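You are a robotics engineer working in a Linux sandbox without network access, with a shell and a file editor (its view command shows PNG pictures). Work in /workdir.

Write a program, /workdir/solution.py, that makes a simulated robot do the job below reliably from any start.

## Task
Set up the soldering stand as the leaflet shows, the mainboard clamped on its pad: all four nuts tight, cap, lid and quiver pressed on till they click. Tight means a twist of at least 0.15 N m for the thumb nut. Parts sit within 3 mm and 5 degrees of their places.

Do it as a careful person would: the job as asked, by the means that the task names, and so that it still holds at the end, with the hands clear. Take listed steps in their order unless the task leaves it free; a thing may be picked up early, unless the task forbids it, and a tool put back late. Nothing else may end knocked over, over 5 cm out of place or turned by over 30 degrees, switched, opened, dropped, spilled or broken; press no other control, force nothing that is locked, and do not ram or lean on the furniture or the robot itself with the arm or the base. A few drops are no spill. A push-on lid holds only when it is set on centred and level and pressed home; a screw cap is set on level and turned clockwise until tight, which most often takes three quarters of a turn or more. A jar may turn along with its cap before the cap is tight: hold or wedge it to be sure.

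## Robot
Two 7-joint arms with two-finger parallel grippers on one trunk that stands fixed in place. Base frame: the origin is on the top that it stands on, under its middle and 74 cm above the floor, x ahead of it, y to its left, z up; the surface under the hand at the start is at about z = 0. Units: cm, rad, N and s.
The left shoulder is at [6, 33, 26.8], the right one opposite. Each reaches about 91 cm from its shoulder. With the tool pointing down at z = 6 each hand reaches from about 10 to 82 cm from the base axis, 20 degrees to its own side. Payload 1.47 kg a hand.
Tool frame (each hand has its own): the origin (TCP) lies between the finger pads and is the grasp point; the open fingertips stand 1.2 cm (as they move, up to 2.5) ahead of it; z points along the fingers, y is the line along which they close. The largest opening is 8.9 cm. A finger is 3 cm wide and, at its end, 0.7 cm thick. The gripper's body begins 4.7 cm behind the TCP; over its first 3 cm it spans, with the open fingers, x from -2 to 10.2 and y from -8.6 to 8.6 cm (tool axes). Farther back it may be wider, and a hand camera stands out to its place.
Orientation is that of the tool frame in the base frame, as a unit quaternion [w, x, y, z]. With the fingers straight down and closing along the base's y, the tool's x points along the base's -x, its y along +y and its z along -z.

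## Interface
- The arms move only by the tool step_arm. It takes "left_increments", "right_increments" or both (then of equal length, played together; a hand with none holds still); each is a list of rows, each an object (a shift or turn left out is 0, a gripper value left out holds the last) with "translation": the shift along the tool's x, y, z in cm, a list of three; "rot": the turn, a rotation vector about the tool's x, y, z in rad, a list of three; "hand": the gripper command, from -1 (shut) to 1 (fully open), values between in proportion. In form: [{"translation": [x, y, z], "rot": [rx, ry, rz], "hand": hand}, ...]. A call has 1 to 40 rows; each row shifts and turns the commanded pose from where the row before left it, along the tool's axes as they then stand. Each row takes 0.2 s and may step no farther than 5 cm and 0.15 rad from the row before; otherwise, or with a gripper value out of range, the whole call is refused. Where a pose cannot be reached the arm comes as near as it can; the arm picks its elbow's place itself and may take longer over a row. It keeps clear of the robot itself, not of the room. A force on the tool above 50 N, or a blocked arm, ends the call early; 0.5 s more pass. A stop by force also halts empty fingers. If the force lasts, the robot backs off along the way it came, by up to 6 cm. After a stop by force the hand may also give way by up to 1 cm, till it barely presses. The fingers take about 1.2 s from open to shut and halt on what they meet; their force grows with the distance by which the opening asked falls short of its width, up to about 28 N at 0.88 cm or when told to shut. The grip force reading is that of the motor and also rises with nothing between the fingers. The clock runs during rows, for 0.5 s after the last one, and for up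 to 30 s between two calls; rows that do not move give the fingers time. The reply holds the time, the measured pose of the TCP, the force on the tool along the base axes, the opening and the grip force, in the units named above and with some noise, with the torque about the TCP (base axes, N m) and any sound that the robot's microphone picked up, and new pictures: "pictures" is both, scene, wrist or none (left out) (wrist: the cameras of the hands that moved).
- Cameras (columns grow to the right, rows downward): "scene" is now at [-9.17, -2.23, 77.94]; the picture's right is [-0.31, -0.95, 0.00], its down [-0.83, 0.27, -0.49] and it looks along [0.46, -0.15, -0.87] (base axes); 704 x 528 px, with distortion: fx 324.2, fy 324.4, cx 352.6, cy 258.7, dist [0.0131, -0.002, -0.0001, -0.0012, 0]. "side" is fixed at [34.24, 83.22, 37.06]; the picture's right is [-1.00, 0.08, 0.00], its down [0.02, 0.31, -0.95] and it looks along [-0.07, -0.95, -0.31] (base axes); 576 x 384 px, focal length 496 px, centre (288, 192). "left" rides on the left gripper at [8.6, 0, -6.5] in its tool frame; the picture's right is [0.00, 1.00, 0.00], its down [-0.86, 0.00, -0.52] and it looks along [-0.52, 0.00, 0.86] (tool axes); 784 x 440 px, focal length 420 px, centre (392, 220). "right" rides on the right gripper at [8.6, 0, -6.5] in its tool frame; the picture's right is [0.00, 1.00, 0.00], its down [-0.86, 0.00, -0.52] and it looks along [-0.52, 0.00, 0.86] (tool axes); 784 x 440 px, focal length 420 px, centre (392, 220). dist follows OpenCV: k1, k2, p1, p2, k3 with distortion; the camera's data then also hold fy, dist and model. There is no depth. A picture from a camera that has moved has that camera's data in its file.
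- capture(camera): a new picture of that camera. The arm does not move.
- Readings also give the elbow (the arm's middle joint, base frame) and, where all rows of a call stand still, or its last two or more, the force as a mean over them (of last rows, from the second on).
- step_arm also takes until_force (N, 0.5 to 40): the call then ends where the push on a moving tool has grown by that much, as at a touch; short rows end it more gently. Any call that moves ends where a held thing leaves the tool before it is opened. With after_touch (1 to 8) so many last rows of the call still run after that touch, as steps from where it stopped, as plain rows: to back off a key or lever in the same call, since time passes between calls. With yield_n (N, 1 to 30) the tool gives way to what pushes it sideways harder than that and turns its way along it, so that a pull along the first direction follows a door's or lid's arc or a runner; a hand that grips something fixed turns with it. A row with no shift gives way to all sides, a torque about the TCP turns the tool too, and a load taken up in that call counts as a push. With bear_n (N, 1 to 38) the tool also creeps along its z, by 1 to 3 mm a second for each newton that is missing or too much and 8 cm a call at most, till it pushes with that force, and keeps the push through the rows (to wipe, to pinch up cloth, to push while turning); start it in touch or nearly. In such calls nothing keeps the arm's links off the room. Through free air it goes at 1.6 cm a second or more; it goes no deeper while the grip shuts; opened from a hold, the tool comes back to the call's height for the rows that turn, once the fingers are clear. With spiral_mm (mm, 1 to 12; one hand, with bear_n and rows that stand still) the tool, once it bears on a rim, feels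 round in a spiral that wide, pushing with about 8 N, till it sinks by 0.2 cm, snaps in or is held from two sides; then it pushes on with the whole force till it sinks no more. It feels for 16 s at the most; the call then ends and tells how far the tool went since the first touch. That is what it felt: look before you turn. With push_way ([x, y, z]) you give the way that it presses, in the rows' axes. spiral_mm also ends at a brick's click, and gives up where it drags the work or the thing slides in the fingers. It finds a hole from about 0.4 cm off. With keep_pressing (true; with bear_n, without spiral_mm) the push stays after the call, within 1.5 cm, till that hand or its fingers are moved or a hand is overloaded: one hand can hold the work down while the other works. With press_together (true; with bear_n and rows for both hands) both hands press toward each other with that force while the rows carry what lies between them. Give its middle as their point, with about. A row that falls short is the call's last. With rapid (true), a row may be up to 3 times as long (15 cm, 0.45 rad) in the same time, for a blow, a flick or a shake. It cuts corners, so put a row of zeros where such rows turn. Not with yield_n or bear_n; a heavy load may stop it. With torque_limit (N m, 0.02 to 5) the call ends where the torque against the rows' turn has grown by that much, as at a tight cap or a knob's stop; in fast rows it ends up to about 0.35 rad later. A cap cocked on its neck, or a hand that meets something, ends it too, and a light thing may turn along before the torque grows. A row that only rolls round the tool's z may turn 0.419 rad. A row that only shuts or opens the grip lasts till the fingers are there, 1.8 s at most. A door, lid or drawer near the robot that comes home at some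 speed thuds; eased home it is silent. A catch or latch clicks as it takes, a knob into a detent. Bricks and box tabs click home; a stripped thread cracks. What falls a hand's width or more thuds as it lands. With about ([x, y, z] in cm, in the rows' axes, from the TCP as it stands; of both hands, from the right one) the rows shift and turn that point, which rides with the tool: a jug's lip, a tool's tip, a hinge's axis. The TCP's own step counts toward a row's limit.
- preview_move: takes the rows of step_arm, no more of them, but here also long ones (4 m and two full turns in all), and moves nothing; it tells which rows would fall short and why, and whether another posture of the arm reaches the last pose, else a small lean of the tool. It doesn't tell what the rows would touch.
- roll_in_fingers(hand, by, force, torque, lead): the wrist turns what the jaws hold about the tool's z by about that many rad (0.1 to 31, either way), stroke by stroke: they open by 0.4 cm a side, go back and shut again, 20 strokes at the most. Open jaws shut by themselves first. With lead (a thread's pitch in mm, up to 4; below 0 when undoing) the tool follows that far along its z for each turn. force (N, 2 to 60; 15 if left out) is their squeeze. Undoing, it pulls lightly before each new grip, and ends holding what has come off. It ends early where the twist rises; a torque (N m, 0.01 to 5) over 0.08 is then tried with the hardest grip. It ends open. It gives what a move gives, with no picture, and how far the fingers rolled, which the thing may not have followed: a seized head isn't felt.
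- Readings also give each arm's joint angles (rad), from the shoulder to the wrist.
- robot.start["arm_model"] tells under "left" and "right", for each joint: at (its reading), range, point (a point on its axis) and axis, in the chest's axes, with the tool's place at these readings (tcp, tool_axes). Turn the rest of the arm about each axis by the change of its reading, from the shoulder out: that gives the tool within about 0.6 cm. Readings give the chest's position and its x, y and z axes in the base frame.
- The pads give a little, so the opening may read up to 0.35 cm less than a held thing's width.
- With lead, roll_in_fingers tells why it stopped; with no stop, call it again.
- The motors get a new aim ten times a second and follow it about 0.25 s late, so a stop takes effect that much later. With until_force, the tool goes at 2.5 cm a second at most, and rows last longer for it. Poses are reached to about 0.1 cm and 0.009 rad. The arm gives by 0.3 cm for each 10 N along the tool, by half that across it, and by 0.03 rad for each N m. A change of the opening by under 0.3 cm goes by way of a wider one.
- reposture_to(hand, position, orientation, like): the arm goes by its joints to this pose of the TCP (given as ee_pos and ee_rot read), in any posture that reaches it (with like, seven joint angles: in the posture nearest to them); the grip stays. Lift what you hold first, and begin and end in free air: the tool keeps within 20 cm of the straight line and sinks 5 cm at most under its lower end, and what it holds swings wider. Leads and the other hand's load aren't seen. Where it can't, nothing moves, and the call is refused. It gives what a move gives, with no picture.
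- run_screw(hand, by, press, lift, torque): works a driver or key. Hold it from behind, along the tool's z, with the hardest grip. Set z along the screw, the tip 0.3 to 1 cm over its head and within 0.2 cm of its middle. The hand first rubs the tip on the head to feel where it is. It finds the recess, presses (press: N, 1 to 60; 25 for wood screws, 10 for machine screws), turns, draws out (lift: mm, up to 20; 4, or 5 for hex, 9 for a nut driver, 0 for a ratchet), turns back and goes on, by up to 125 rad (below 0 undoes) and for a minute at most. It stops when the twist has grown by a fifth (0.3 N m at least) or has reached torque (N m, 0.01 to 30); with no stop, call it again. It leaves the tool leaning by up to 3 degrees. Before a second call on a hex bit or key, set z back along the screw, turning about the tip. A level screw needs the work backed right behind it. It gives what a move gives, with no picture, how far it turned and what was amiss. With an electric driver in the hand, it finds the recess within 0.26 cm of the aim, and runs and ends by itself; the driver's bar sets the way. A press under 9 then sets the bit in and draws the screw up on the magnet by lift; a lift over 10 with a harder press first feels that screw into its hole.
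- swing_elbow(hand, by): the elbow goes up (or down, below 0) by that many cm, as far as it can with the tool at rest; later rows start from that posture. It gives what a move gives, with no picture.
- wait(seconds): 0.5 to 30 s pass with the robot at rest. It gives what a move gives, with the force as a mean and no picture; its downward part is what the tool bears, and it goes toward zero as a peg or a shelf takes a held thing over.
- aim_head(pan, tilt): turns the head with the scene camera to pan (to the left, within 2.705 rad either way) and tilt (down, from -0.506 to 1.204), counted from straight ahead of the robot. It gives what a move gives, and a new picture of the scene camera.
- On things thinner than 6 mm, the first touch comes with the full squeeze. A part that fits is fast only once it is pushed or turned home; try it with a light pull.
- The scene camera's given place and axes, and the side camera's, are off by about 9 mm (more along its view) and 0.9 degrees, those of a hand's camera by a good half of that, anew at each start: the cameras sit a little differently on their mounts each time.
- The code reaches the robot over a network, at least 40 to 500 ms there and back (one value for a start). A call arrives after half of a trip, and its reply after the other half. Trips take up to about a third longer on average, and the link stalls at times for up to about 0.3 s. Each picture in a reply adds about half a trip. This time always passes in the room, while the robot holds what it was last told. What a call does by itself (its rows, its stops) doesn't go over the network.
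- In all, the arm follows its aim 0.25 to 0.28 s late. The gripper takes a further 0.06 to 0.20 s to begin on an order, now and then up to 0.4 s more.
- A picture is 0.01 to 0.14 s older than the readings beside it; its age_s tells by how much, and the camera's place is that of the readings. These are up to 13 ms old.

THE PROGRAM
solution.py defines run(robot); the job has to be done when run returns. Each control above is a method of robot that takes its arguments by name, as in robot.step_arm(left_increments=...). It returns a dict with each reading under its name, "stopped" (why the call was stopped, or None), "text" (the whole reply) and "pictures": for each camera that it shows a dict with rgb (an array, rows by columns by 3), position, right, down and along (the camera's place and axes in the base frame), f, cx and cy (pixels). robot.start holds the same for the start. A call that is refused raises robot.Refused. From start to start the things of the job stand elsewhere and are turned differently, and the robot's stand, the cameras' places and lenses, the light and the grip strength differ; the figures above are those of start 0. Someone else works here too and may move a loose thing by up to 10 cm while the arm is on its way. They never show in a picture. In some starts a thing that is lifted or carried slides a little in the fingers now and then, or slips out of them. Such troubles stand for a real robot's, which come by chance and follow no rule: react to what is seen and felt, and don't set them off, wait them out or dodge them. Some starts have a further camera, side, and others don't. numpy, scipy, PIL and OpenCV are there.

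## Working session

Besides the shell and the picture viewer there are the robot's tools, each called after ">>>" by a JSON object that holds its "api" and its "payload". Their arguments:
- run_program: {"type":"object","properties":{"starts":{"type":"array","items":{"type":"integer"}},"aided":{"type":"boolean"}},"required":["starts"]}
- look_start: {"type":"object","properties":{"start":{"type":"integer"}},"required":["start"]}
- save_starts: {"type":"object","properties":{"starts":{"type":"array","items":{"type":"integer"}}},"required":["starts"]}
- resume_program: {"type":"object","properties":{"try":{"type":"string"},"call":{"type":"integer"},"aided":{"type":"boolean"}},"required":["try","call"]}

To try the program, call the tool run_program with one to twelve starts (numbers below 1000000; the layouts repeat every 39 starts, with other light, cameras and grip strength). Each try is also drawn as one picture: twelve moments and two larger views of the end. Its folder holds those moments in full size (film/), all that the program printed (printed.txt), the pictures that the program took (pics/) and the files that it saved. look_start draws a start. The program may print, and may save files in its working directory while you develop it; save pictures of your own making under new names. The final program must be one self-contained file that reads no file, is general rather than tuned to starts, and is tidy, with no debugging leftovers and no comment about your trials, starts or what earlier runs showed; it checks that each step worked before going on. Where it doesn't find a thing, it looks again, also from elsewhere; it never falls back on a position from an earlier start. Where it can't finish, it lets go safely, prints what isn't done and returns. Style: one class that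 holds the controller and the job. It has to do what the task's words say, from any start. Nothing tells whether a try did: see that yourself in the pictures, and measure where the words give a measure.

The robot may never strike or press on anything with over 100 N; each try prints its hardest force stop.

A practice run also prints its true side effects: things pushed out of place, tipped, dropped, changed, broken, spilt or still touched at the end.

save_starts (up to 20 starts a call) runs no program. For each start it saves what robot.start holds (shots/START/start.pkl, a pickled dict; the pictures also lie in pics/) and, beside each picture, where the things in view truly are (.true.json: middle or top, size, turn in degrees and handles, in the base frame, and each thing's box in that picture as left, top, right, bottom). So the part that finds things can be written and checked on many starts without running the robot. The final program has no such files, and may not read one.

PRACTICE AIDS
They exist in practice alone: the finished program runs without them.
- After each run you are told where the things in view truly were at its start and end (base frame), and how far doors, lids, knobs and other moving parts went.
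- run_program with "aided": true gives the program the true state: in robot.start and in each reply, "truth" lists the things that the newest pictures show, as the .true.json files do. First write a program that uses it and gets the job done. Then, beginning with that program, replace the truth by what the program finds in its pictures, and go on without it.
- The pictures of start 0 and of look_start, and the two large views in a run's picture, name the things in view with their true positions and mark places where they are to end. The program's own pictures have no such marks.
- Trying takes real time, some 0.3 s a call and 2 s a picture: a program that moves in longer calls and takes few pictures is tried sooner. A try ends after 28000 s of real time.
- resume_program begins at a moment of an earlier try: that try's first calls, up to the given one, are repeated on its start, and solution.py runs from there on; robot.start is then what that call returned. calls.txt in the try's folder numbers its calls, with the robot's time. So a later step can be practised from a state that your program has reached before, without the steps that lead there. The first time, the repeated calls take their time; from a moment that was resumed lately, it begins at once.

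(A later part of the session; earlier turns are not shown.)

View /workdir/runs/030_start301/film.png

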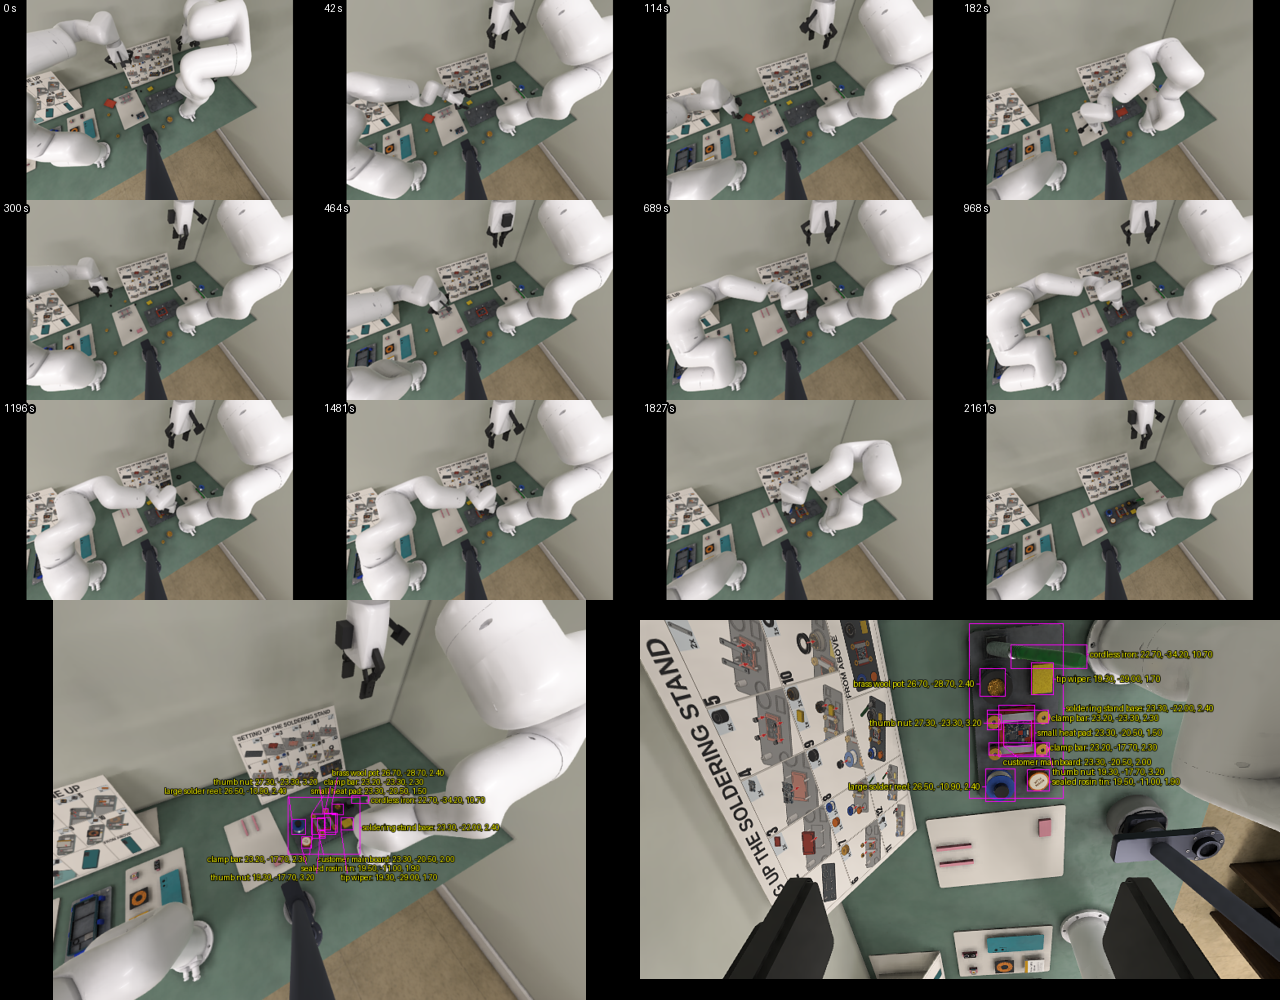

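```bash
cd /workdir; cat src/30_vision.py; sed -n 1,127p src/10_parts.py
```

```text
    # ---------------------------------------------------------------- pictures

    @staticmethod
    def place_of(picture):
        return frame(picture["position"], Rotation.from_matrix(
            np.transpose([picture["right"], picture["down"], picture["along"]])).as_rotvec())

    def view_of(self, arm, picture, width):
        """A hand camera's picture, made ready for fitting."""
        seen = self.place_of(picture)
        image = cv2.GaussianBlur(picture["rgb"].astype(np.float32), (0, 0), 0.7)
        tool = seen @ frame(-UP * np.median(self.standoffs[arm] or [0.0])) @ inverse(CAMERA_MOUNT)
        return SimpleNamespace(arm=arm, seen=seen, tool=tool, image=image,
                               colours=self.colours_of(arm, image, picture["f"] / seen[2, 3]),
                               focal=picture["f"], centre=np.array([picture["cx"], picture["cy"]]),
                               fingers=placed(fingers(width, 0.1 if arm in self.calibrated else 0.7), tool))

    def colours_of(self, arm, image, scale):
        """Red, blue, light and glint of each pixel; scale is in pixels to the cm."""
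        logs = np.log(cv2.GaussianBlur(image, (0, 0), 0.6) + 1)
        tints, light = logs[..., [0, 2]] - logs[..., 1:2], logs[..., 1].copy()
        coarse, lit = tints[4::8, 4::8], light[4::8, 4::8]
        greenest = coarse[(lit > 3.5) & (coarse.sum(-1) <= np.percentile(coarse[lit > 3.5].sum(-1), 25))]
        tint = self.tint.get(arm, np.median(greenest, axis=0))
        for near in (0.12, 0.07, 0.06):
            mat = (np.linalg.norm(coarse - tint, axis=-1) < near) & (lit > 3.5)
            tint = np.median(coarse[mat], axis=0) if mat.sum() > 400 else tint
        self.tint.setdefault(arm, tint)
        usual = np.median(lit[mat]) if mat.sum() > 200 else np.median(lit) - 0.3
        spread = [cv2.GaussianBlur(np.float32(layer), (0, 0), scale / 2) for layer in (mat * (lit - usual), mat)]
        level = cv2.resize(spread[0] / (spread[1] + 0.03), light.shape[::-1]) + usual
        glint = cv2.morphologyEx(light, cv2.MORPH_TOPHAT, np.ones((int(5 * scale),) * 2))
        return np.float32(np.dstack([tints - tint, light - level, glint]))

    def look(self, arm):
        """The picture that came with the arm's last move, or else a new one."""
        if arm not in (self.now.get("pictures") or {}):
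            self.play(arm, [{}], pictures="wrist")
        seen = self.place_of(self.now["pictures"][arm])
        if seen[2, 2] < -0.7:
            # The camera's given place may stand out from its mount, along its view.
            self.standoffs[arm].append(((seen @ inverse(CAMERA_MOUNT))[2, 3] - self.now[arm + "_ee_pos"][2]) / seen[2, 2])
        view = self.view_of(arm, self.now["pictures"][arm], self.width(arm))
        self.offset[arm] = view.tool[:3, 3] - self.now[arm + "_ee_pos"]
        return view

    def camera(self, view):
        return view.seen @ self.mount[view.arm]

    def pixels(self, view, points):
        local = carry(inverse(self.camera(view)), points)
        return view.focal * local[..., :2] / np.maximum(local[..., 2:], 0.5) + view.centre

    def rays(self, view, pixels):
        """The camera's place, and the ways from it through some pixels."""
        camera = self.camera(view)
        local = np.c_[(pixels - view.centre) / view.focal, np.ones(len(pixels))]
        return camera[:3, 3], unit(local @ camera[:3, :3].T)

    @staticmethod
    def inside(view, pixels, border=3):
        return (np.abs(pixels - view.centre) < view.centre - border).all(-1)

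    def visible(self, view, points, solids=NOTHING):
        eye = self.camera(view)[:3, 3]
        hits = ray_hits(joined([solids, view.fingers]), eye, points - eye, 0.012).min(0)
        return (hits > 1) & self.inside(view, self.pixels(view, points))

    @staticmethod
    def sample(image, pixels):
        pixels = pixels.astype(np.float32)
        return cv2.remap(image, pixels[..., 0], pixels[..., 1], cv2.INTER_LINEAR, borderMode=cv2.BORDER_REPLICATE)

    @staticmethod
    def likenesses(colours, paint):
        """How well colours match each shade of a paint, from 0 to 1."""
        red, blue, light, glint = np.moveaxis(colours, -1, 0)
        values = dict(red=red, blue=blue, cool=blue - red, light=light, glint=glint)
        within = [np.min([np.minimum(values[name] - low, high - values[name]) / SOFTNESS[name]
                          for name, (low, high) in ranges.items()], axis=0) for ranges in PAINTS[paint]]
        return np.clip(np.array(within) + 0.5, 0, 1)

    def likeness(self, colours, paint):
        return self.likenesses(colours, paint).max(0)

    # ------------------------------------------------------------ model fitting

    def outline(self, kind, pose, view, hidden):
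        """The model's edge points that show: in its own frame, as pixels, and their ways in the picture."""
        eye = self.camera(view)[:3, 3]
        local = np.concatenate([kind.rims, flanks(kind.solids, carry(inverse(pose), eye), kind.spacing)])
        edges, own = carry_edges(pose, local), placed(kind.solids, pose)
        if hidden is None:
            shows = ray_hits(own, eye, edges[:, 0] - eye, 0.012).min(0) > 1
        else:
            shows = self.visible(view, edges[:, 0], joined([own, hidden]))
        at, ahead, aside = np.moveaxis(self.pixels(view, edges[shows, :1] + edges[shows] * [[0], [0.01], [0.01]]), 1, 0)
        return local[shows, 0], at, unit(ahead - at), aside - at

    def match(self, kind, pose, view, hidden, reach):
        """For the model's visible edge points, the picture's edge within reach (cm) of each."""
        points, at, along, darker = self.outline(kind, pose, view, hidden)
        if len(points) == 0:
            return None
        eye, normal = self.camera(view)[:3, 3], along[:, ::-1] * [-1, 1]
        darker = np.sign((darker * normal).sum(1))
        scale = view.focal / np.median(np.linalg.norm(carry(pose, points) - eye, axis=1))
        span = max(2.0, max(reach, 0.07) * scale)
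        steps = np.arange(-int(2 * span) - 3, int(2 * span) + 4) / 2
        line = at[:, None] + steps[:, None] * normal[:, None]
        profile = sum(self.sample(view.image, line + aside * along[:, None]) for aside in (-1.5, 0, 1.5)) / 3
        change, steps = profile[:, 2:] - profile[:, :-2], steps[1:-1]
        slope = np.linalg.norm(change, axis=2) * (change.sum(2) * darker[:, None] <= 0)
        peaks = (slope[:, 1:-1] >= slope[:, 2:]) & (slope[:, 1:-1] > slope[:, :-2])
        worth = peaks * slope[:, 1:-1] ** 0.7 * np.exp(-(steps[1:-1] / span) ** 2)
        best, rows = worth.argmax(1) + 1, np.arange(len(at))
        before, top, after = (slope[rows, best + k] for k in (-1, 0, 1))
        miss = steps[best] + np.clip(0.25 * (before - after) / np.minimum(before + after - 2 * top, -1e-3), -0.5, 0.5)
        return SimpleNamespace(view=view, points=points, found=at + miss[:, None] * normal, normal=normal,
                               miss=miss, weight=np.clip((top - 1.5) / 9, 0, 1) * (worth.max(1) > 0), span=span,
                               slack=max(1.2, 0.05 * scale))

    def adjust(self, kind, pose, matches, prior=None, calibrate=False):
        """The pose, and if asked the camera's mount, that best explain the matched edges.

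        A prior is a pose to stay near, and the weights of the shifts and turns from it
        along the axes of some frame.
        """
        matches = [match for match in matches if match]
        centre, axes, weights = prior or (pose, np.eye(4), np.ones(6))
        for _ in range(4 if matches else 0):
            middle = carry(pose, kind.middle)
            normal, right = np.diag([3, 3, 3, 9, 9, 9] * 2).astype(float), np.zeros(12)
            for match in matches:
                camera, points = self.camera(match.view), carry(pose, match.points)
                local = carry(inverse(camera), points)
                miss = ((self.pixels(match.view, points) - match.found) * match.normal).sum(1)
                slant = (match.normal * local[:, :2]).sum(1) / local[:, 2]
                rate = np.c_[match.normal, -slant] * match.view.focal / local[:, 2:]
                world = rate @ camera[:3, :3].T
                rates = np.c_[world, np.cross(points - middle, world), -rate, -np.cross(local, rate)]
                trust = match.weight ** 2 / (1 + (miss / max(0.5, match.span / 4)) ** 2)
                normal += rates.T @ (rates * trust[:, None])
                right -= rates.T @ (miss * trust)
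            both = np.kron(np.eye(2), axes[:3, :3])
            stiffness = both @ np.diag(weights) @ both.T
            normal[:6, :6] += stiffness
            right[:6] += stiffness @ np.r_[carry(centre, kind.middle) - middle, turn_of(centre @ inverse(pose))]
            count = 12 if calibrate else 6
            step = np.linalg.solve(normal[:count, :count], right[:count])
            pose = frame(middle + step[:3], step[3:6]) @ shifted(pose, -middle)
            if calibrate:
                arm = matches[0].view.arm
                self.mount[arm] = self.mount[arm] @ frame(step[6:9], step[9:])
        return pose

    def fit(self, kind, pose, views, hidden=NOTHING, reaches=(0.4, 0.2, 0.1), prior=None):
        """Refine a pose on the edges; also gives the share of the model's edges that were met."""
        for reach in reaches:
            moved = self.adjust(kind, pose, [self.match(kind, pose, view, hidden, reach) for view in views], prior)
            pose = moved if kind.fold else moved @ frame(turn=-UP * yaw_of(inverse(pose) @ moved))
        matches = [self.match(kind, pose, view, hidden, 0.0) for view in views]
        met = [match.weight ** 0.5 / (1 + (match.miss / match.slack) ** 4) for match in matches if match]
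        return pose, sum(one.sum() for one in met) / (sum(len(one) for one in met) + 8)

    def refit(self, kind, view, hidden, prior, nudges, enough=0.68):
        """The best fit on one picture, begun from the prior's pose with each of some nudges along its axes."""
        expected, axes, weights = prior
        middle, best = carry(expected, kind.middle), (expected, -1.0)
        for *shift, turn in [(0, 0, 0, 0), *nudges]:
            start = frame(middle + axes[:3, :3] @ shift, axes[:3, 2] * turn) @ shifted(expected, -middle)
            pose, met = self.fit(kind, start, [view], hidden, (0.25, 0.15, 0.1, 0.07), (start, axes, weights))
            best = (pose, met) if met > best[1] + 0.03 else best
            if best[1] > enough:
                break
        return best

    def window(self, kind, view, spot, hidden):
        """The picture round a spot, in cells: their rays, colours and the ways of their edges."""
        eye, centre = self.camera(view)[:3, 3], self.pixels(view, spot)
        cell = max(0.8, (kind.size + 0.2) * view.focal / np.linalg.norm(spot - eye) / (CELLS - 4))
        steps = np.arange(-CELLS - SLIDE, CELLS + SLIDE + 1) * cell
        grid = np.stack(np.meshgrid(steps, steps), -1) + centre
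        rays = self.rays(view, grid.reshape(-1, 2))[1]
        clear = ray_hits(joined([hidden, view.fingers]), eye, rays).min(0).reshape(grid.shape[:2])
        clear[~self.inside(view, grid, 0)] = 0.0
        free = clear > np.linalg.norm(spot - eye) - 0.5
        image = self.sample(cv2.GaussianBlur(view.image, (0, 0), 0.4 * cell), grid)
        down, across = np.gradient(image, axis=(0, 1))
        ways = np.dstack([(across ** 2 - down ** 2).sum(2), 2 * (across * down).sum(2)])
        ways *= free[..., None] / (np.linalg.norm(ways, axis=2, keepdims=True) + 30 * min(cell, 3))
        colours = self.sample(view.colours, grid)
        like = np.dstack([self.likeness(colours, paint) for paint in kind.paints])
        layers = np.dstack([cv2.GaussianBlur(ways, (0, 0), 0.7), like * free[..., None]])
        return SimpleNamespace(view=view, eye=eye, centre=centre, cell=cell, clear=clear, like=like,
                               rays=rays.reshape(*clear.shape, 3), layers=np.float32(layers))

    @staticmethod
    def render(kind, pose, eye, rays):
        """For a grid of rays: where the model is met, which paints show, and the ring round them."""
        hits = ray_hits(placed(kind.solids, pose), eye, rays.reshape(-1, 3)).reshape(-1, *rays.shape[:2])
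        depth, paint = hits.min(0), kind.solids["paint"][hits.argmin(0)]
        painted = np.dstack([np.isfinite(depth) & (paint == one) for one in kind.paints])
        ring = (cv2.dilate(np.uint8(painted.any(2)), np.ones((7, 7))) > 0) & np.isinf(depth)
        return depth, painted, ring

    def overlap(self, kind, pose, windows):
        """How well the model's paint and that of the pictures cover each other."""
        common, either = 0.0, 8.0
        for window in windows:
            depth, painted, ring = self.render(kind, pose, window.eye, window.rays)
            painted &= (depth < window.clear + 0.3)[..., None]
            common += window.like[painted].sum()
            open_ring = ring & (window.clear > depth.min() if kind.name in self.fallen else np.isinf(window.clear))
            either += painted.sum() + window.like[open_ring, 0].sum()
        return common / either

    def slide(self, kind, pose, window):
        """How well the model agrees with a window at each small shift across it."""
        _, painted, ring = self.render(kind, pose, window.eye, window.rays[SLIDE:-SLIDE, SLIDE:-SLIDE])
        pattern = np.zeros((*ring.shape, 2 + len(kind.paints)), np.float32)
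        pattern[..., 2:] = 0.7 * painted / (painted.sum() + 5)
        pattern[..., 2] -= 0.5 * ring / (ring.sum() + 5)
        _, at, along, _ = self.outline(kind, pose, window.view, None)
        u, v = np.clip(np.round((at - window.centre) / window.cell).astype(int) + CELLS, 0, 2 * CELLS).T
        ways = np.c_[along[:, 1] ** 2 - along[:, 0] ** 2, -2 * along[:, 0] * along[:, 1]]
        np.add.at(pattern[..., :2], (v, u), ways / (len(ways) + 5))
        return cv2.matchTemplate(window.layers, pattern, cv2.TM_CCORR)

    def ground(self, point, solids):
        """The height of the topmost of some solids under a point, or of the bench."""
        return max(self.level, 30.0 - ray_hits(solids, np.r_[point[:2], 30.0], -UP[None]).min(initial=np.inf))

    def guesses(self, kind, windows, spot, hidden, count):
        """The most likely ways for a thing to rest near a spot."""
        side = np.arange(-SLIDE + 2, SLIDE - 1) * (kind.size + 0.2) / (CELLS - 4)
        ground = self.ground(spot, hidden)
        floor, lies = (ground, ground) if kind.lies and 0.8 < ground < spot[2] + 0.3 else (0.0, kind.lies)
        levels = np.unique([*np.linspace(floor, floor + 1, 5), lies] if lies else [0.0])
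        shifts = np.stack(np.meshgrid(side, side, levels - lies), -1).reshape(-1, 3)
        cells = [(self.pixels(one.view, spot + shifts) - one.centre) / one.cell + SLIDE for one in windows]
        unlikely = 0.04 * np.abs(shifts[:, 2])
        ranked = []
        for rest in kind.rests:
            pose = shifted(rest, (*(spot - carry(rest, kind.middle))[:2], lies))
            agreement = np.mean([self.sample(self.slide(kind, pose, window), at[None])[0]
                                 for window, at in zip(windows, cells)], axis=0) - unlikely
            ranked.append((agreement.max() - 0.05 * min(tilt_of(pose), 1.5), shifted(pose, shifts[agreement.argmax()])))
        kept = []
        for _, pose in sorted(ranked, key=lambda entry: -entry[0]):
            if len(kept) < count and all(np.linalg.norm(turn_of(pose @ inverse(other))) > 0.3 for other in kept):
                kept.append(pose)
        return kept

    def judge(self, kind, guess, windows, hidden, close=False):
        """Fit a rough or a close guess to the windows' pictures; gives the pose and a score from 0 to 1."""
        prior = guess, np.eye(4), np.array([0, 0, 20, 30 * kind.size ** 2, 30 * kind.size ** 2, 0])
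        reaches = (0.15, 0.1, 0.1) if close else (max(0.3, kind.size / 12), 0.3, 0.15, 0.1)
        pose, met = self.fit(kind, guess, [window.view for window in windows], hidden, reaches, prior)
        hull = carry(pose, kind.hull)
        lowest = hull[:, 2].min() - self.level
        afloat = max(0.0, -0.3 - lowest, min(lowest - max(kind.lies, 1.0), distance_to(hidden, hull[::3]).min()) - 0.4)
        sunk = (distance_to(hidden, carry(pose, kind.cores)) < -0.05).mean(1).max() * (kind not in TRAYS)
        doubt = 0.2 * afloat * (windows[0].view.arm in self.calibrated) + 0.6 * sunk + 0.03 * min(tilt_of(pose), 1.5)
        # A thing that has fallen may lie on its own colour; a large one is then known by its edges.
        share = 0.75 if kind.name in self.fallen and kind.size > 2 else 0.5
        return pose, share * met + (1 - share) * self.overlap(kind, pose, windows) - doubt

    def windows(self, kind, views, spot, hidden):
        """Windows on a spot in the few views that show it best."""
        around = spot + 0.5 * kind.size * np.array([(0, 0, 0), (1, 0, 0), (-1, 0, 0), (0, 1, 0), (0, -1, 0)])
        shares = [self.visible(view, around, NOTHING).mean() for view in views]
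        views = [views[k] for k in np.argsort(shares)[::-1] if shares[k] >= max(0.3, max(shares) - 0.3)]
        views = [view for view in views if view.arm == views[0].arm or len(self.calibrated) == 2]
        return [self.window(kind, view, spot, hidden) for view in views[:3]]

    @staticmethod
    def rocked(kind, pose):
        """A pose brought to the nearest rest, and from there tilted every way, as on the edge of a tray."""
        up = max((pose[:3, :3] @ rest[2, :3] for rest in kind.rests), key=lambda way: way[2])
        middle, angle = carry(pose, kind.middle), min(0.4, 0.55 / kind.size)
        level = frame(turn=unit(np.cross(up, UP)) * np.arccos(min(1.0, up[2]))) @ shifted(pose, -middle)
        poses = [frame(middle, turn) @ level for turn in [0 * UP, *angle * spins(6)[:, :3, 0]]]
        if kind is QUIVER:
            poses += [pose @ QUIVER_TUBE @ frame(turn=UP * turn) @ inverse(QUIVER_TUBE) for turn in (-0.6, -0.3, 0.3, 0.6)]
        return poses

    def identify(self, kind, views, spot, hidden, known=None):
        """The pose in which a thing of this kind fits best near a spot, and its score.

        The search is more thorough for a thing that is known to be there in some pose.
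        """
        windows = self.windows(kind, views, spot, hidden)
        if not windows:
            return frame(spot), 0.0
        guesses = self.guesses(kind, windows, spot, hidden, 3 if known is None else 5) + [known] * (known is not None)
        pose, score = max((self.judge(kind, guess, windows, hidden) for guess in guesses), key=lambda fit: fit[1])
        before = 0.0
        while known is not None and kind.lies and score > max(LIKELY, before + 0.04):
            level, *tilted = self.rocked(kind, pose)
            nudged = [shifted(level, 0.12 * way) for way in spins(4)[:, :3, 0]]
            fits = [(pose, score)] + [self.judge(kind, guess, windows, hidden) for guess in [level, *tilted]]
            fits += [self.judge(kind, guess, windows, hidden, close=True) for guess in nudged + tilted]
            before = score
            pose, score = max(fits, key=lambda fit: fit[1] - 0.025 * (fit[0][2, :3] @ level[2, :3] < np.cos(0.035)))
        return pose, score

    def masks(self, view, paint):
        """The pixels of each shade of a paint, and those of all its shades together."""
        masks = list(np.uint8(self.likenesses(view.colours, paint) > 0.5))
        return masks + [np.max(masks, axis=0)] * (len(masks) > 1)

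    def spots(self, kind, views, hidden):
        """Places where the views show a patch of about the kind's colour and size."""
        height = carry(kind.rests[0], kind.middle)[2]
        # A thing that has fallen may lie on the base or the pad.
        bare = np.isin(hidden["paint"], ("slate", "red")) & (kind.name in self.fallen) & (hidden["paint"] != kind.paints[0])
        found = []
        for view, mask in [(view, mask) for view in views for mask in self.masks(view, kind.paints[0])]:
            for one in joined([view.fingers, hidden[~bare]]):
                outline = self.pixels(view, rims(one[None], 9.0, every=True)[:, 0])
                cv2.fillConvexPoly(mask, cv2.convexHull(np.int32(outline)), 0)
            scale = view.focal / np.linalg.norm(self.camera(view)[2, 3] - kind.lies - height)
            mask = cv2.morphologyEx(mask, cv2.MORPH_CLOSE, np.ones((3, 3)))
            mask = cv2.morphologyEx(mask, cv2.MORPH_OPEN, np.ones((max(2, int(scale * min(0.4, kind.area / 40))),) * 2))
            for contour in cv2.findContours(mask, cv2.RETR_EXTERNAL, cv2.CHAIN_APPROX_SIMPLE)[0]:
                if cv2.contourArea(contour) < 8:
                    continue
                eye, rays = self.rays(view, cv2.convexHull(contour)[:, 0])
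                if rays[:, 2].max() > -0.2:
                    continue
                way = rays.mean(0)
                level = height + max(kind.lies, eye[2] + way[2] * ray_hits(hidden[bare], eye, way[None]).min(initial=np.inf))
                patch = cv2.moments(np.float32(eye + rays * (level - eye[2]) / rays[:, 2:])[:, :2].copy())
                ratio = patch["m00"] / kind.area
                if 0.2 < ratio < 5.0:
                    spot = np.array([patch["m10"] / patch["m00"], patch["m01"] / patch["m00"], level])
                    if self.on_bench(spot, eye):
                        found.append((abs(np.log(ratio)), spot))
        kept = []
        for _, spot in sorted(found, key=lambda entry: entry[0]):
            if all(np.linalg.norm(spot - other) > max(1.2, 0.4 * np.sqrt(kind.area)) for other in kept):
                kept.append(spot)
        return kept

    def on_bench(self, spot, eye):
        """Whether a spot seen from the eye is at this workplace, and no part of the room or the robot."""
        sight = spot + np.linspace(0, 1, 25)[:, None] * (eye - spot)
        return (self.room_gap(sight).min() > 1.0 and self.column_gap(sight).min() > 0.8
                and spot[0] > -2 and spot[1] < self.room.right + BENCH_WIDTH)

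    def find(self, kind, views, hidden, count):
        """The best few things of a kind in the views."""
        results = [self.identify(kind, views, spot, hidden) for spot in self.spots(kind, views, hidden)[:count + 10]]
        things = []
        for pose, score in sorted(results, key=lambda result: -result[1]):
            self.note("   ", kind.name, pose[:3, 3].round(1), round(np.degrees(tilt_of(pose))), round(score, 2))
            thing = SimpleNamespace(kind=kind, pose=pose, score=score, seat=None, seen=False, misses=0,
                                    shifted=False, fast=False, rolled=0.0)
            apart = all(np.linalg.norm(self.middle(thing) - self.middle(other)) > (13 if kind in TRAYS else 1.1)
                        for other in things)
            if score > LIKELY and apart and self.room_gap(carry(pose, kind.hull)).min() > -1.5:
                things.append(thing)
        return things[:count]

    @staticmethod
    def middle(thing):
        return carry(thing.pose, thing.kind.middle)

    @staticmethod
    def solids_of(things):
        return joined(placed(thing.kind.solids, thing.pose) for thing in things)

# ------------------------------------------------------------- solid models

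SOLID = np.dtype([("pose", float, (4, 4)), ("height", float), ("round", bool), ("half", float, 2),
                  ("hole", float, 2), ("paint", "U6"), ("skip", "U5"), ("shade", float, 2)])
NOTHING = np.zeros(0, SOLID)


def solid(x, y, bottom, top, half, hole=0.0, paint="", skip="", shade=0, pose=np.eye(4)):
    """An upright tube (half is a radius) or box (half is a pair), maybe with a hole through it.

    skip names the edges that do not show: T, B and S for top, bottom and sides,
    t and b for those of the hole.  shade is 1 where the solid is lighter than what
    is around it and -1 where it is darker; a second figure tells the same of its hole.
    """
    return np.array([(pose @ frame((x, y, bottom)), top - bottom, np.ndim(half) == 0,
                      half, hole, paint, skip, shade)], SOLID)


def placed(solids, pose):
    out = solids.copy()
    out["pose"] = pose @ solids["pose"]
    return out


def joined(groups):
    return np.concatenate([NOTHING, *groups])


def ray_hits(solids, eye, rays, shrink=0.0):
    """How far along each ray each solid is met (solids by rays); inf for a miss."""
    turns = solids["pose"][:, :3, :3]
    start = (eye - solids["pose"][:, None, :3, 3]) @ turns
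    (x, y, z), (u, v, w) = np.moveaxis(start, -1, 0), np.moveaxis(rays @ turns + 1e-9, -1, 0)
    flat = u * u + v * v
    nearest = -(x * u + y * v) / flat

    def span(half):
        a, b = half[:, :1], half[:, 1:]
        square = nearest ** 2 - (x * x + y * y - a * a) / flat
        chord = np.sign(square) * np.sqrt(np.abs(square))
        across, along = np.abs(a / u), np.abs(b / v)
        return (np.where(solids["round"][:, None], nearest - chord, np.maximum(-x / u - across, -y / v - along)),
                np.where(solids["round"][:, None], nearest + chord, np.minimum(across - x / u, along - y / v)))

    low, high = (shrink - z) / w, (solids["height"][:, None] - shrink - z) / w
    enter, leave = span(solids["half"] - shrink)
    enter, leave = np.maximum(enter, np.minimum(low, high)), np.minimum(leave, np.maximum(low, high))
    opens, closes = span(solids["hole"] + shrink)
    enter = np.where((solids["hole"][:, :1] > 0) & (opens <= enter) & (enter < closes), closes, enter)
    return np.where((enter < leave) & (leave > 0), enter, np.inf)


def distance_to(solids, points):
    """Signed distance of each point from the nearest of the solids."""
    local = (points.reshape(-1, 3) - solids["pose"][:, None, :3, 3]) @ solids["pose"][:, :3, :3]
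    x, y, z = np.abs(np.moveaxis(local, -1, 0) - np.outer(UP, solids["height"] / 2)[..., None])

    def corner(a, b):
        return np.hypot(np.maximum(a, 0), np.maximum(b, 0)) + np.minimum(np.maximum(a, b), 0)

    side = np.where(solids["round"][:, None], np.hypot(x, y) - solids["half"][:, :1],
                    corner(x - solids["half"][:, :1], y - solids["half"][:, 1:]))
    return corner(side, z - solids["height"][:, None] / 2).min(0, initial=99.0).reshape(points.shape[:-1])


def rims(solids, spacing, every=False):
    """Points on the edges of solids, each with its edge's way and its way to the darker side."""
    found = [np.zeros((0, 3, 3))]
    for one in solids:
        for half, names, darker in zip((one["half"], one["hole"]), ("TB", "tb"), one["shade"] * [1, -1]):
            if half[0] == 0:
                continue
            if one["round"]:
                count = int(np.clip(2 * np.pi * half[0] / spacing, 12, 48))
                angles = 2 * np.pi * np.arange(count) / count
                out = np.c_[np.cos(angles), np.sin(angles), 0 * angles]
                ring = out * half[0]
            else:
                reach = 1.0 if every else 0.85
                sides = [(way, share) for way in ((1, 0), (0, 1), (-1, 0), (0, -1)) for share in
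                         np.linspace(-reach, reach, int(np.clip(2 * half[abs(way[0])] / spacing, 4, 30)))]
                out = np.array([(a, b, 0) for (a, b), _ in sides], float)
                ring = np.array([(a - b * s, b + a * s, 0) for (a, b), s in sides]) * [*half, 0]
            for name, level in zip(names, (one["height"], 0)):
                if every or name not in one["skip"]:
                    rows = np.stack([ring + level * UP, np.cross(UP, out), out * darker], 1)
                    found.append(carry_edges(one["pose"], rows))
    return np.concatenate(found)


def flanks(solids, eye, spacing):
    """As rims, for the upright edges and the outlines of tubes as seen from the eye."""
    found = [np.zeros((0, 3, 3))]
    for one in solids:
        if "S" in one["skip"] or one["height"] < 0.8:
            continue
        x, y, _ = carry(inverse(one["pose"]), eye)
        if one["round"]:
            angles = np.arctan2(y, x) + np.arccos(min(1.0, one["half"][0] / np.hypot(x, y))) * np.array([-1, 1])
            feet = np.c_[np.cos(angles), np.sin(angles), 0 * angles] * one["half"][0]
        else:
            feet = np.array([(1, 1, 0), (-1, 1, 0), (-1, -1, 0), (1, -1, 0)]) * [*one["half"], 0]
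        levels = one["height"] * np.linspace(0.12, 0.88, int(np.clip(one["height"] / spacing, 3, 30)))
        rows = np.zeros((len(levels), len(feet), 3, 3))
        rows[:, :, 0] = feet + levels[:, None, None] * UP
        rows[:, :, 1], rows[:, :, 2] = UP, unit(feet) * one["shade"][0] * one["round"]
        found.append(carry_edges(one["pose"], rows.reshape(-1, 3, 3)))
    return np.concatenate(found)


def outline_of(corners, level, spacing):
    """As rims, for a dark flat shape whose corners are given clockwise."""
    corners = np.c_[corners, np.full(len(corners), level)]
    found = []
    for start, end in zip(corners, np.roll(corners, -1, axis=0)):
        count, way = int(np.linalg.norm(end - start) / spacing) + 1, unit(end - start)
        found += [(start + (k + 0.5) / count * (end - start), way, np.cross(way, UP)) for k in range(count)]
    return np.array(found)


def carry_edges(pose, edges):
    out = edges @ pose[:3, :3].T
    out[:, 0] += pose[:3, 3]
    return out
```

```bash
cd /workdir; ls src; wc -l src/*; grep -n "self.note(" src/[0-8]*.py | cut -c1-200; cat mk.sh; diff -r src /tmp/src_ctx13b && echo same
```

```text
00_head.py
10_parts.py
20_motion.py
30_vision.py
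40_survey.py
50_plan.py
60_handle.py
90_dev.py
   131 src/00_head.py
   313 src/10_parts.py
   484 src/20_motion.py
   373 src/30_vision.py
   239 src/40_survey.py
   165 src/50_plan.py
   448 src/60_handle.py
    55 src/90_dev.py
  2208 total
src/20_motion.py:314:        self.note("FELL", thing.kind.name, thing.pose[:3, 3].round(1), "from", round(hull[:, 2].min(), 1))
src/30_vision.py:358:            self.note("   ", kind.name, pose[:3, 3].round(1), round(np.degrees(tilt_of(pose))), round(score, 2))
src/40_survey.py:112:        self.note("calibration", [round(met, 2) for _, met in fits])
src/40_survey.py:122:        self.note(views[0].arm, "mount", self.mount[views[0].arm][:3, 3].round(2), turn_of(self.mount[views[0].arm]).round(4),
src/40_survey.py:193:            self.note("locate", kind.name, pose[:3, 3].round(2), round(np.degrees(tilt_of(pose))), round(thing.score, 2))
src/60_handle.py:10:        self.note("follow", kind.name, (pose - thing.pose)[:3, 3].round(2), round(yaw_of(pose @ inverse(thing.pose)), 3), round(met, 2))
src/60_handle.py:36:        self.note("hold", kind.name, carry(inverse(view.tool) @ pose, kind.middle).round(2), 'change', (carry(inverse(view.tool) @ pose, kind.middle) - carry(inverse(plan.hold), ki
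src/60_handle.py:174:            self.note("   short", (self.pose(arm) - put)[:3, 3].round(2), self.now[arm + "_wrist_force"], str(self.now["stopped"])[26:70], self.now.get("heard") or "")
src/60_handle.py:206:            self.note("   sheathe", height, ((self.pose(arm) - put)[:3, 3] @ self.seat_pose(plan.seat)[:3, :3]).round(2), self.now[arm + "_gripper_force"], str(self.now["stopped"]
src/60_handle.py:227:                    self.note("   pressed", force, (self.pose(plan.arm) - plan.end @ plan.hold)[:3, 3].round(2), self.now[plan.arm + "_wrist_force"], str(self.now["stopped"])[26:7
src/60_handle.py:233:            self.note("   pulled", self.now[plan.arm + "_wrist_force"], popped)
src/60_handle.py:249:        self.note("   rolled", stroke, (self.pose(arm) - plan.end @ plan.hold)[:3, 3].round(2), stopped[:20], self.now.get("heard") or "", self.joints(arm).round(2), self.now.get(
src/60_handle.py:254:            self.note("     back", (self.pose(arm) - plan.end @ plan.hold)[:3, 3].round(2), self.now["stopped"], self.now[arm + "_wrist_force"])
src/60_handle.py:300:        self.note("examine", kind.name, (carry(thing.pose, kind.middle) - carry(expected, kind.middle)).round(2), round(np.degrees(turned), 1), round(met, 2))
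src/60_handle.py:385:            self.note("plan", seat.kind.name, *(() if plan is None else (plan.arm, 'direct' if plan.seat else 'detour', round(plan.cost, 2), inverse(plan.hold)[:3, 3].round(2), 'l
#!/bin/bash
# mk.sh tail [state.pkl] [python line] : dev build, maybe with an embedded state
cd /workdir; cat src/90_dev.py $1 > /tmp/tail.py
if [ -n "$2" ]; then python3 -c "
import sys,zlib,base64,pickle
b=open('$2','rb').read();print('STATE=',base64.b64encode(zlib.compress(b)),file=open('/tmp/tail.py','a'));print('resume at call',pickle.loads(b)['call'])"; fi
echo "$3" >> /tmp/tail.py; ./build.sh /tmp/tail.py; python3 -c "import solution"
same
```

```bash
cd /workdir; cat src/8*.py | head -300
```

```text
cat: 'src/8*.py': No such file or directory
```

```bash
cd /workdir; cat src/60_handle.py | sed -n 255,448p; cat src/90_dev.py; cat ex8.py; cat build.sh
```

```text
        return stroke, stopped

    def screw_down(self, thing, plan):
        """Run a held nut down its stud and tighten it; one that jams early is run off again."""
        plan.posture, plan.rolled, stops = self.joints(plan.arm), thing.rolled, 0
        while stops < 2 and thing.rolled - plan.rolled < 2 * NUT_RUN:
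            stroke, stopped = self.roll(thing, plan, 31.0, force=15.0, torque=NUT_TORQUE)
            tight = "twist" in stopped
            if not tight and (stopped or stroke < 0.5):
                return False
            stops = stops + 1 if tight and (stroke < 0.6 or thing.rolled > 0.85 * NUT_RUN) else int(tight)
        jammed = stops > 0 and thing.rolled < 0.6 * NUT_RUN
        while jammed and thing.rolled > 0 and self.roll(thing, plan, -12.0, force=25.0)[0] > 0.5:
            thing.rolled = max(0.0, thing.rolled)
        return stops > 0 and not jammed

    def sits(self, thing, seat, view):
        """Whether a part shows at its seat: in one picture or, failing that, in two more."""
        expected = thing.pose
        # From above, a long thing shows too little of its tilt.
        for _ in range(0 if thing.kind in (BAR, IRON) else 2):
            off = inverse(expected) @ thing.pose if self.follow(thing, view) else None
            if off is not None and np.linalg.norm(off[:3, 3]) < 0.2 + thing.kind.play and np.linalg.norm(turn_of(off)) < 0.06:
                return True
            thing.pose = expected
            end = inverse(self.base.pose) @ expected
            if not self.follow(self.base, view):
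                break
            thing.pose = expected = self.base.pose @ end
        return self.examine(thing, self.views_on(self.middle(thing), thing))

    def examine(self, thing, views):
        """Whether some views show a part within the job's tolerance of where it is believed to be."""
        kind, end = thing.kind, IRON_REST if thing.kind is IRON else inverse(self.base.pose) @ thing.pose
        level = self.base.pose, np.eye(4), np.array([0, 0, 0, 1e6, 1e6, 0])
        pose, met = self.fit(BASE, self.base.pose, views, self.others(self.base), (0.5, 0.3, 0.15, 0.1), level)
        self.base.seen = met > 0.5
        if self.base.seen:
            self.relocate(self.base, pose)
        expected = self.base.pose @ end
        loose = expected, np.eye(4), np.array([10, 10, 10, 2e3, 2e3, 10])
        reaches = (0.4 + kind.play, 0.25 + kind.play / 2, 0.15, 0.1, 0.07)
        thing.pose, met = self.fit(kind, expected, views, self.others(thing), reaches, loose)
        off = np.linalg.norm(carry(thing.pose, kind.middle) - carry(expected, kind.middle))
        turned = np.linalg.norm(turn_of(inverse(expected) @ thing.pose))
        self.note("examine", kind.name, (carry(thing.pose, kind.middle) - carry(expected, kind.middle)).round(2), round(np.degrees(turned), 1), round(met, 2))
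        return met > 0.42 and off < 0.3 + kind.play and turned < 0.1 + kind.play / 10

    def bring_in(self, thing, plan):
        """Carry a held part to its seat and put it in; tells whether it went in."""
        for _ in range(3):
            if not self.line_up(thing, plan):
                return False
            if self.sheathe(plan) if thing.kind is IRON else self.insert(plan):
                return True
            if not self.held or self.popped:
                return False
            self.lower(plan.arm, shifted(plan.end @ plan.hold, self.lead_in(plan.seat)), 9.0, 0.4)
            self.shunned.append((plan.arm, plan.end @ plan.hold))
            other = self.best_end(thing, plan.seat, plan.arm, plan.width, plan.hold, -0.15)[1]
            plan.end = plan.end if other is None else other
        return False

    def finish(self, thing, plan):
        """Fasten a held part that is in its seat, and let go; tells whether it sits."""
        arm, seat = plan.arm, plan.seat
        thing.fast = self.press_home(thing, plan) if seat.fix == "click" else self.screw_down(thing, plan) if seat.fix else False
        if thing.kind is IRON:
            self.skyline = 19.5
        self.let_go(arm, plan.width + 0.8, -self.pose(arm)[:3, 2] if thing.kind is IRON else None)
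        thing.pose = plan.end
        return self.sits(thing, seat, self.look(arm)) and (thing.fast or not seat.fix)

    def off_seat(self, thing, seat):
        """How far a part's middle is beside and above its seat, and by what angle it is turned from it."""
        offs = inverse(self.seat_pose(seat)) @ thing.pose @ thing.kind.same
        turns = [np.linalg.norm(turn_of(off)) if thing.kind.fold else tilt_of(off) for off in offs]
        shift = carry(offs[np.argmin(turns)], thing.kind.middle) - thing.kind.middle
        return np.linalg.norm(shift[:2]), shift[2], min(turns)

    # ------------------------------------------------------------------ the job

    def prepare(self):
        """Get to know the room, the cameras and where everything lies; tells whether the base was found."""
        for arm in ARMS:
            self.park(arm)
        self.measure_room()
        for aside in SWEEPS:
            views = self.sweep(aside)
            self.map_mat(views)
            self.things = self.find(BASE, views, NOTHING, 1)
            if self.things:
                self.base = self.things[0]
                self.base.seen = True
                for arm in ARMS:
                    if arm not in self.calibrated:
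                        self.calibrate(arm)
            if len(self.calibrated) == 2 or (self.things and self.calibrated and aside == SWEEPS[-1]):
                self.take_stock(views)
                return True
        return False

    def fill(self, seat):
        """Bring a part into a seat, by way of the bare mat if it lies awkwardly; tells whether that worked."""
        self.base_checked, self.popped, self.leeway, self.margins = False, None, 0.0, SELF_MARGINS
        # Past the iron the hand's camera sees little of the base, so the base is looked at beforehand.
        self.base.seen &= seat.kind is not IRON
        for _ in range(8):
            if not self.base.seen:
                self.base_checked = self.find_base()
            thing = self.seek(seat) if self.base.seen else None
            if thing is None:
                return False
            if self.attempt(thing, seat):
                turn = yaw_of(inverse(self.seat_pose(seat)) @ thing.pose)
                thing.pose, thing.seat = self.seat_pose(seat) @ frame(turn=UP * turn), seat
                return True
            if self.popped:
                break
        return False

    def set_out(self, thing, seat, entered):
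        """Bring a hand over a part by the best plan that the arm turns out to manage; gives the plan, or None."""
        for _ in range(4):
            plan = self.plan_direct(thing, seat)
            if plan is None and self.margins is SELF_MARGINS and not self.servers(thing, seat):
                self.margins = CLOSE_MARGINS
                continue
            if not entered and (plan is None or (plan.cost > 4.5 and not thing.shifted and seat.kind is not IRON)):
                plan, thing.shifted = self.plan_detour(thing, seat) or plan, True
            self.note("plan", seat.kind.name, *(() if plan is None else (plan.arm, 'direct' if plan.seat else 'detour', round(plan.cost, 2), inverse(plan.hold)[:3, 3].round(2), 'lean', round(np.degrees(np.pi - tilt_of(plan.hold))), 'slants', [round(np.degrees(np.pi - tilt_of(p @ plan.hold))) for p in (plan.start, plan.end)], 'to', plan.end[:3, 3].round(1), round(np.degrees(tilt_of(plan.end))), 'entered' * bool(entered))))
            if plan is None:
                self.check_neighbours(thing)
                self.leeway = min(self.leeway + 0.5, EASEL_LEEWAY)
            if plan is None or self.hover_over(thing, plan):
                return plan
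        return None

    def attempt(self, thing, seat):
        """Take the next step with a part that has just been found; tells whether it now sits in its seat."""
        beside, above, turned = self.off_seat(thing, seat)
        play = thing.kind.play
        if np.hypot(beside, above) < 0.27 + play and turned < 0.08 + play / 10 and (thing.fast or not seat.fix):
            return True
        entered = seat.fix and beside < 0.3 and above < seat.entry + 0.1 and turned < 0.12
        thing.misses += 1
        plan = self.set_out(thing, seat, entered)
        if plan is None or not self.seize(thing, plan):
            return False
        thing.fast = False
        if entered:
            plan.end = self.seat_pose(seat) @ frame(turn=UP * yaw_of(inverse(self.seat_pose(seat)) @ thing.pose))
            return self.finish(thing, plan)
        if self.lift(plan):
            if plan.seat is None:
                thing.misses -= 1
                self.set_down(thing, plan, plan.end @ plan.hold)
            elif not self.popped and self.bring_in(thing, plan):
                return self.finish(thing, plan)
        # A part that would not come or would not go in may have pushed the base.
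        self.base.seen &= plan.seat is None
        self.free_hand(thing, plan)
        return False

    def inspect(self):
        """Look over the stand; a part that does not show in its seat counts as loose again."""
        views = self.views_on(self.middle(self.base), self.base, 27.0)
        for thing in [thing for thing in self.things if thing.seat and thing.kind not in (PAD, SPACER)]:
            pose = inverse(self.base.pose) @ thing.pose
            if not self.examine(thing, views):
                thing.pose = self.base.pose @ pose
                if not self.examine(thing, self.views_on(self.middle(thing), thing)):
                    thing.seat = None

    def empty_seats(self):
        return [seat for seat in SEATS if not any(thing.seat is seat for thing in self.things)]

    def assemble(self):
        """Fill the empty seats in the leaflet's order, going back to any part that pops off; tells whether all are full."""
        for _ in range(len(SEATS) + 8):
            empty = self.empty_seats()
            if not empty or not (self.fill(empty[0]) or self.popped):
                break
        return not self.empty_seats()

    def work(self):
        """Do the whole job and tell what is left undone."""
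        if self.prepare() and self.assemble():
            self.inspect()
            self.assemble()
        for arm in ARMS:
            self.park(arm)
        undone = [seat.kind.name for seat in self.empty_seats()]
        print("Not done: " + ", ".join(undone) if undone else "The stand is set up.")

    def note(self, *a):
        print(round(self.now['t'], 1), f'#{_N[0]}', *a, flush=True)


import json as _json, sys as _sys, pickle as _pickle, base64 as _b64, zlib as _zlib
_LOG = []
_N = [0]
_TEXTS = []
_look = SolderingStand.look
def _dev_look(self, arm):
    view = _look(self, arm)
    _LOG.append(dict(arm=arm, width=self.width(arm), position=list(map(float, self.now['pictures'][arm]['position'])), t=self.now['t'], call=_N[0],
                     tag=getattr(self, 'tag', ''), caller=_sys._getframe(1).f_code.co_name))
    _json.dump(_LOG, open('looks.json', 'w'))
    return view
SolderingStand.look = _dev_look
_order = SolderingStand.order
def _stack():
    import traceback
    return [f.name for f in traceback.extract_stack()][::-1]
def _dev_order(self, control, **k):
    r = _order(self, control, **k)
    refused = str(r['stopped']).startswith('refused')
    _N[0] += not refused
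    arm = k.get('hand') or ('left' if 'left_increments' in k else 'right')
    rows = k.get(arm + '_increments', [])
    who = '<'.join(n for n in _stack() if n not in ('play', 'move', '_dev_order', '_stack', '<genexpr>', '<listcomp>', '_dev_look'))[:28]
    opts = {a: b for a, b in k.items() if a not in ('left_increments', 'right_increments', 'position', 'orientation', 'like', 'hand', 'push_way', 'pictures')}
    extra = [l for l in r['text'].split('\n') if not l.startswith(('t:', 'left_', 'right_', 'chest', 'head pan', 'stopped in', 'left joints', 'right joints'))]
    if refused: extra = []
    if control == 'reposture_to':
        q = self.joints(arm)
        if refused or np.abs(q - k['like']).max() > .1:
            extra.append(f"q{q.round(2).tolist()} LIKE{np.round(k['like'], 2).tolist()} pos{np.round(k['position'], 1).tolist()} other{self.joints(self.other(arm)).round(2).tolist()}")
            self.note('POSTURE', r['stopped'], *extra)
    elif r['stopped'] and 'as much as was asked' not in r['stopped'] and 'sank' not in r['stopped'] and 'twist' not in r['stopped'] or 'reach' in r['text'] or r.get('heard') not in (None, 'snap'):
        self.note('ODD', control, who, r['stopped'], *extra)
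    with open('log.txt', 'a') as f:
        f.write(f"#{_N[0]} t{r['t']:.1f} {control} {arm[0]} n{len(rows)} {who} {opts} -> {np.round(self.pose(arm)[:3, 3], 2).tolist()} F{r[arm + '_wrist_force']} w{r[arm + '_width']} g{r[arm + '_gripper_force']} q{self.joints(arm).round(2).tolist()} | {str(r['stopped']).split('; the commanded')[0].replace('stopped in ', '').replace('the force on the tool changed by as much as was asked', 'TOUCH')} | {' / '.join(extra)[:600]}\n")
    if r['t'] > getattr(self, 'cap', 1e9): raise TimeoutError
    return r
SolderingStand.order = _dev_order
_KEEP = ('mat', 'mount', 'tint', 'trays', 'racks', 'offset', 'calibrated', 'skyline', 'shunned', 'level', 'fallen', 'standoffs')
def _dump(s, name):
    _pickle.dump(dict({k: getattr(s, k) for k in _KEEP}, room=s.room.__dict__, call=_N[0],
                      things=[dict(t.__dict__, kind=t.kind.name, seat=None if t.seat is None else [x is t.seat for x in SEATS].index(True)) for t in s.things]), open(name, 'wb'))
def _restore(s, st):
    for k in _KEEP: setattr(s, k, st.get(k, getattr(s, k)))
    s.room = SimpleNamespace(**st['room']); _N[0] = st['call']
    s.things = [SimpleNamespace(**dict({'misses': 0, 'shifted': False, 'seen': t['seat'] is not None or t['kind'] == 'base', 'fast': False, 'rolled': 0.}, **t) | dict(kind={k.name: k for k in KINDS}[t['kind']], seat=None if t['seat'] is None else SEATS[t['seat']])) for t in st['things']]
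    s.base = s.things[0]
np.set_printoptions(suppress=True, linewidth=200)
def _which(robot, starts):
    return min(starts, key=lambda n: np.abs(np.subtract(starts[n], robot.start['left_ee_pos'] + robot.start['right_ee_pos'])).sum())
_fill=SolderingStand.fill;_empty=SolderingStand.empty_seats;_prep=SolderingStand.prepare;_insp=SolderingStand.inspect
def _index(seat): return [x is seat for x in SEATS].index(True)
def _fill2(s,seat):
    k=_index(seat);G=globals()
    if k not in s.dumped: _dump(s,f'state{k}.pkl');s.dumped.add(k)
    s.tag=f'{k} {seat.kind.name}';s.note('=====',s.tag)
    s.cap=min(s.end,s.now['t']+(800 if seat.fix=='screw' else G.get('SCAP',450)))
    ok=_fill(s,seat)
    if not ok: s.note('FAILED',s.tag,'popped'*bool(s.popped))
    s.cap=s.now['t']+400
    return ok
def _prep2(s):
    G=globals();s.dumped=set();s.cap=s.now['t']+400
    if 'STATE' in G: _restore(s,_pickle.loads(_zlib.decompress(_b64.b64decode(STATE))));ok=True
    else: ok=_prep(s)
    s.end=s.now['t']+G.get('TCAP',2700)
    return ok
def _insp2(s):
    _dump(s,'state20.pkl');s.tag='inspect';s.note('===== inspect');_insp(s)
SolderingStand.fill=_fill2;SolderingStand.prepare=_prep2;SolderingStand.inspect=_insp2
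SolderingStand.empty_seats=lambda s:[x for x in _empty(s) if globals().get('FIRST',0)<=_index(x)<=globals().get('LAST',99) and _index(x) not in globals().get('SKIP',())]
def run(robot):
    s=SolderingStand(robot)
    try: s.work();s.note('RESULT undone',[x.kind.name for x in s.empty_seats()])
    except TimeoutError: s.note('RESULT TIME CAP at',getattr(s,'tag',''))
    finally: print(' '*3000)
#!/bin/bash
# build.sh [tail file] : solution.py from src/
cd /workdir; cat src/[0-8]*.py ${1:-src/90_dev.py} > solution.py
```

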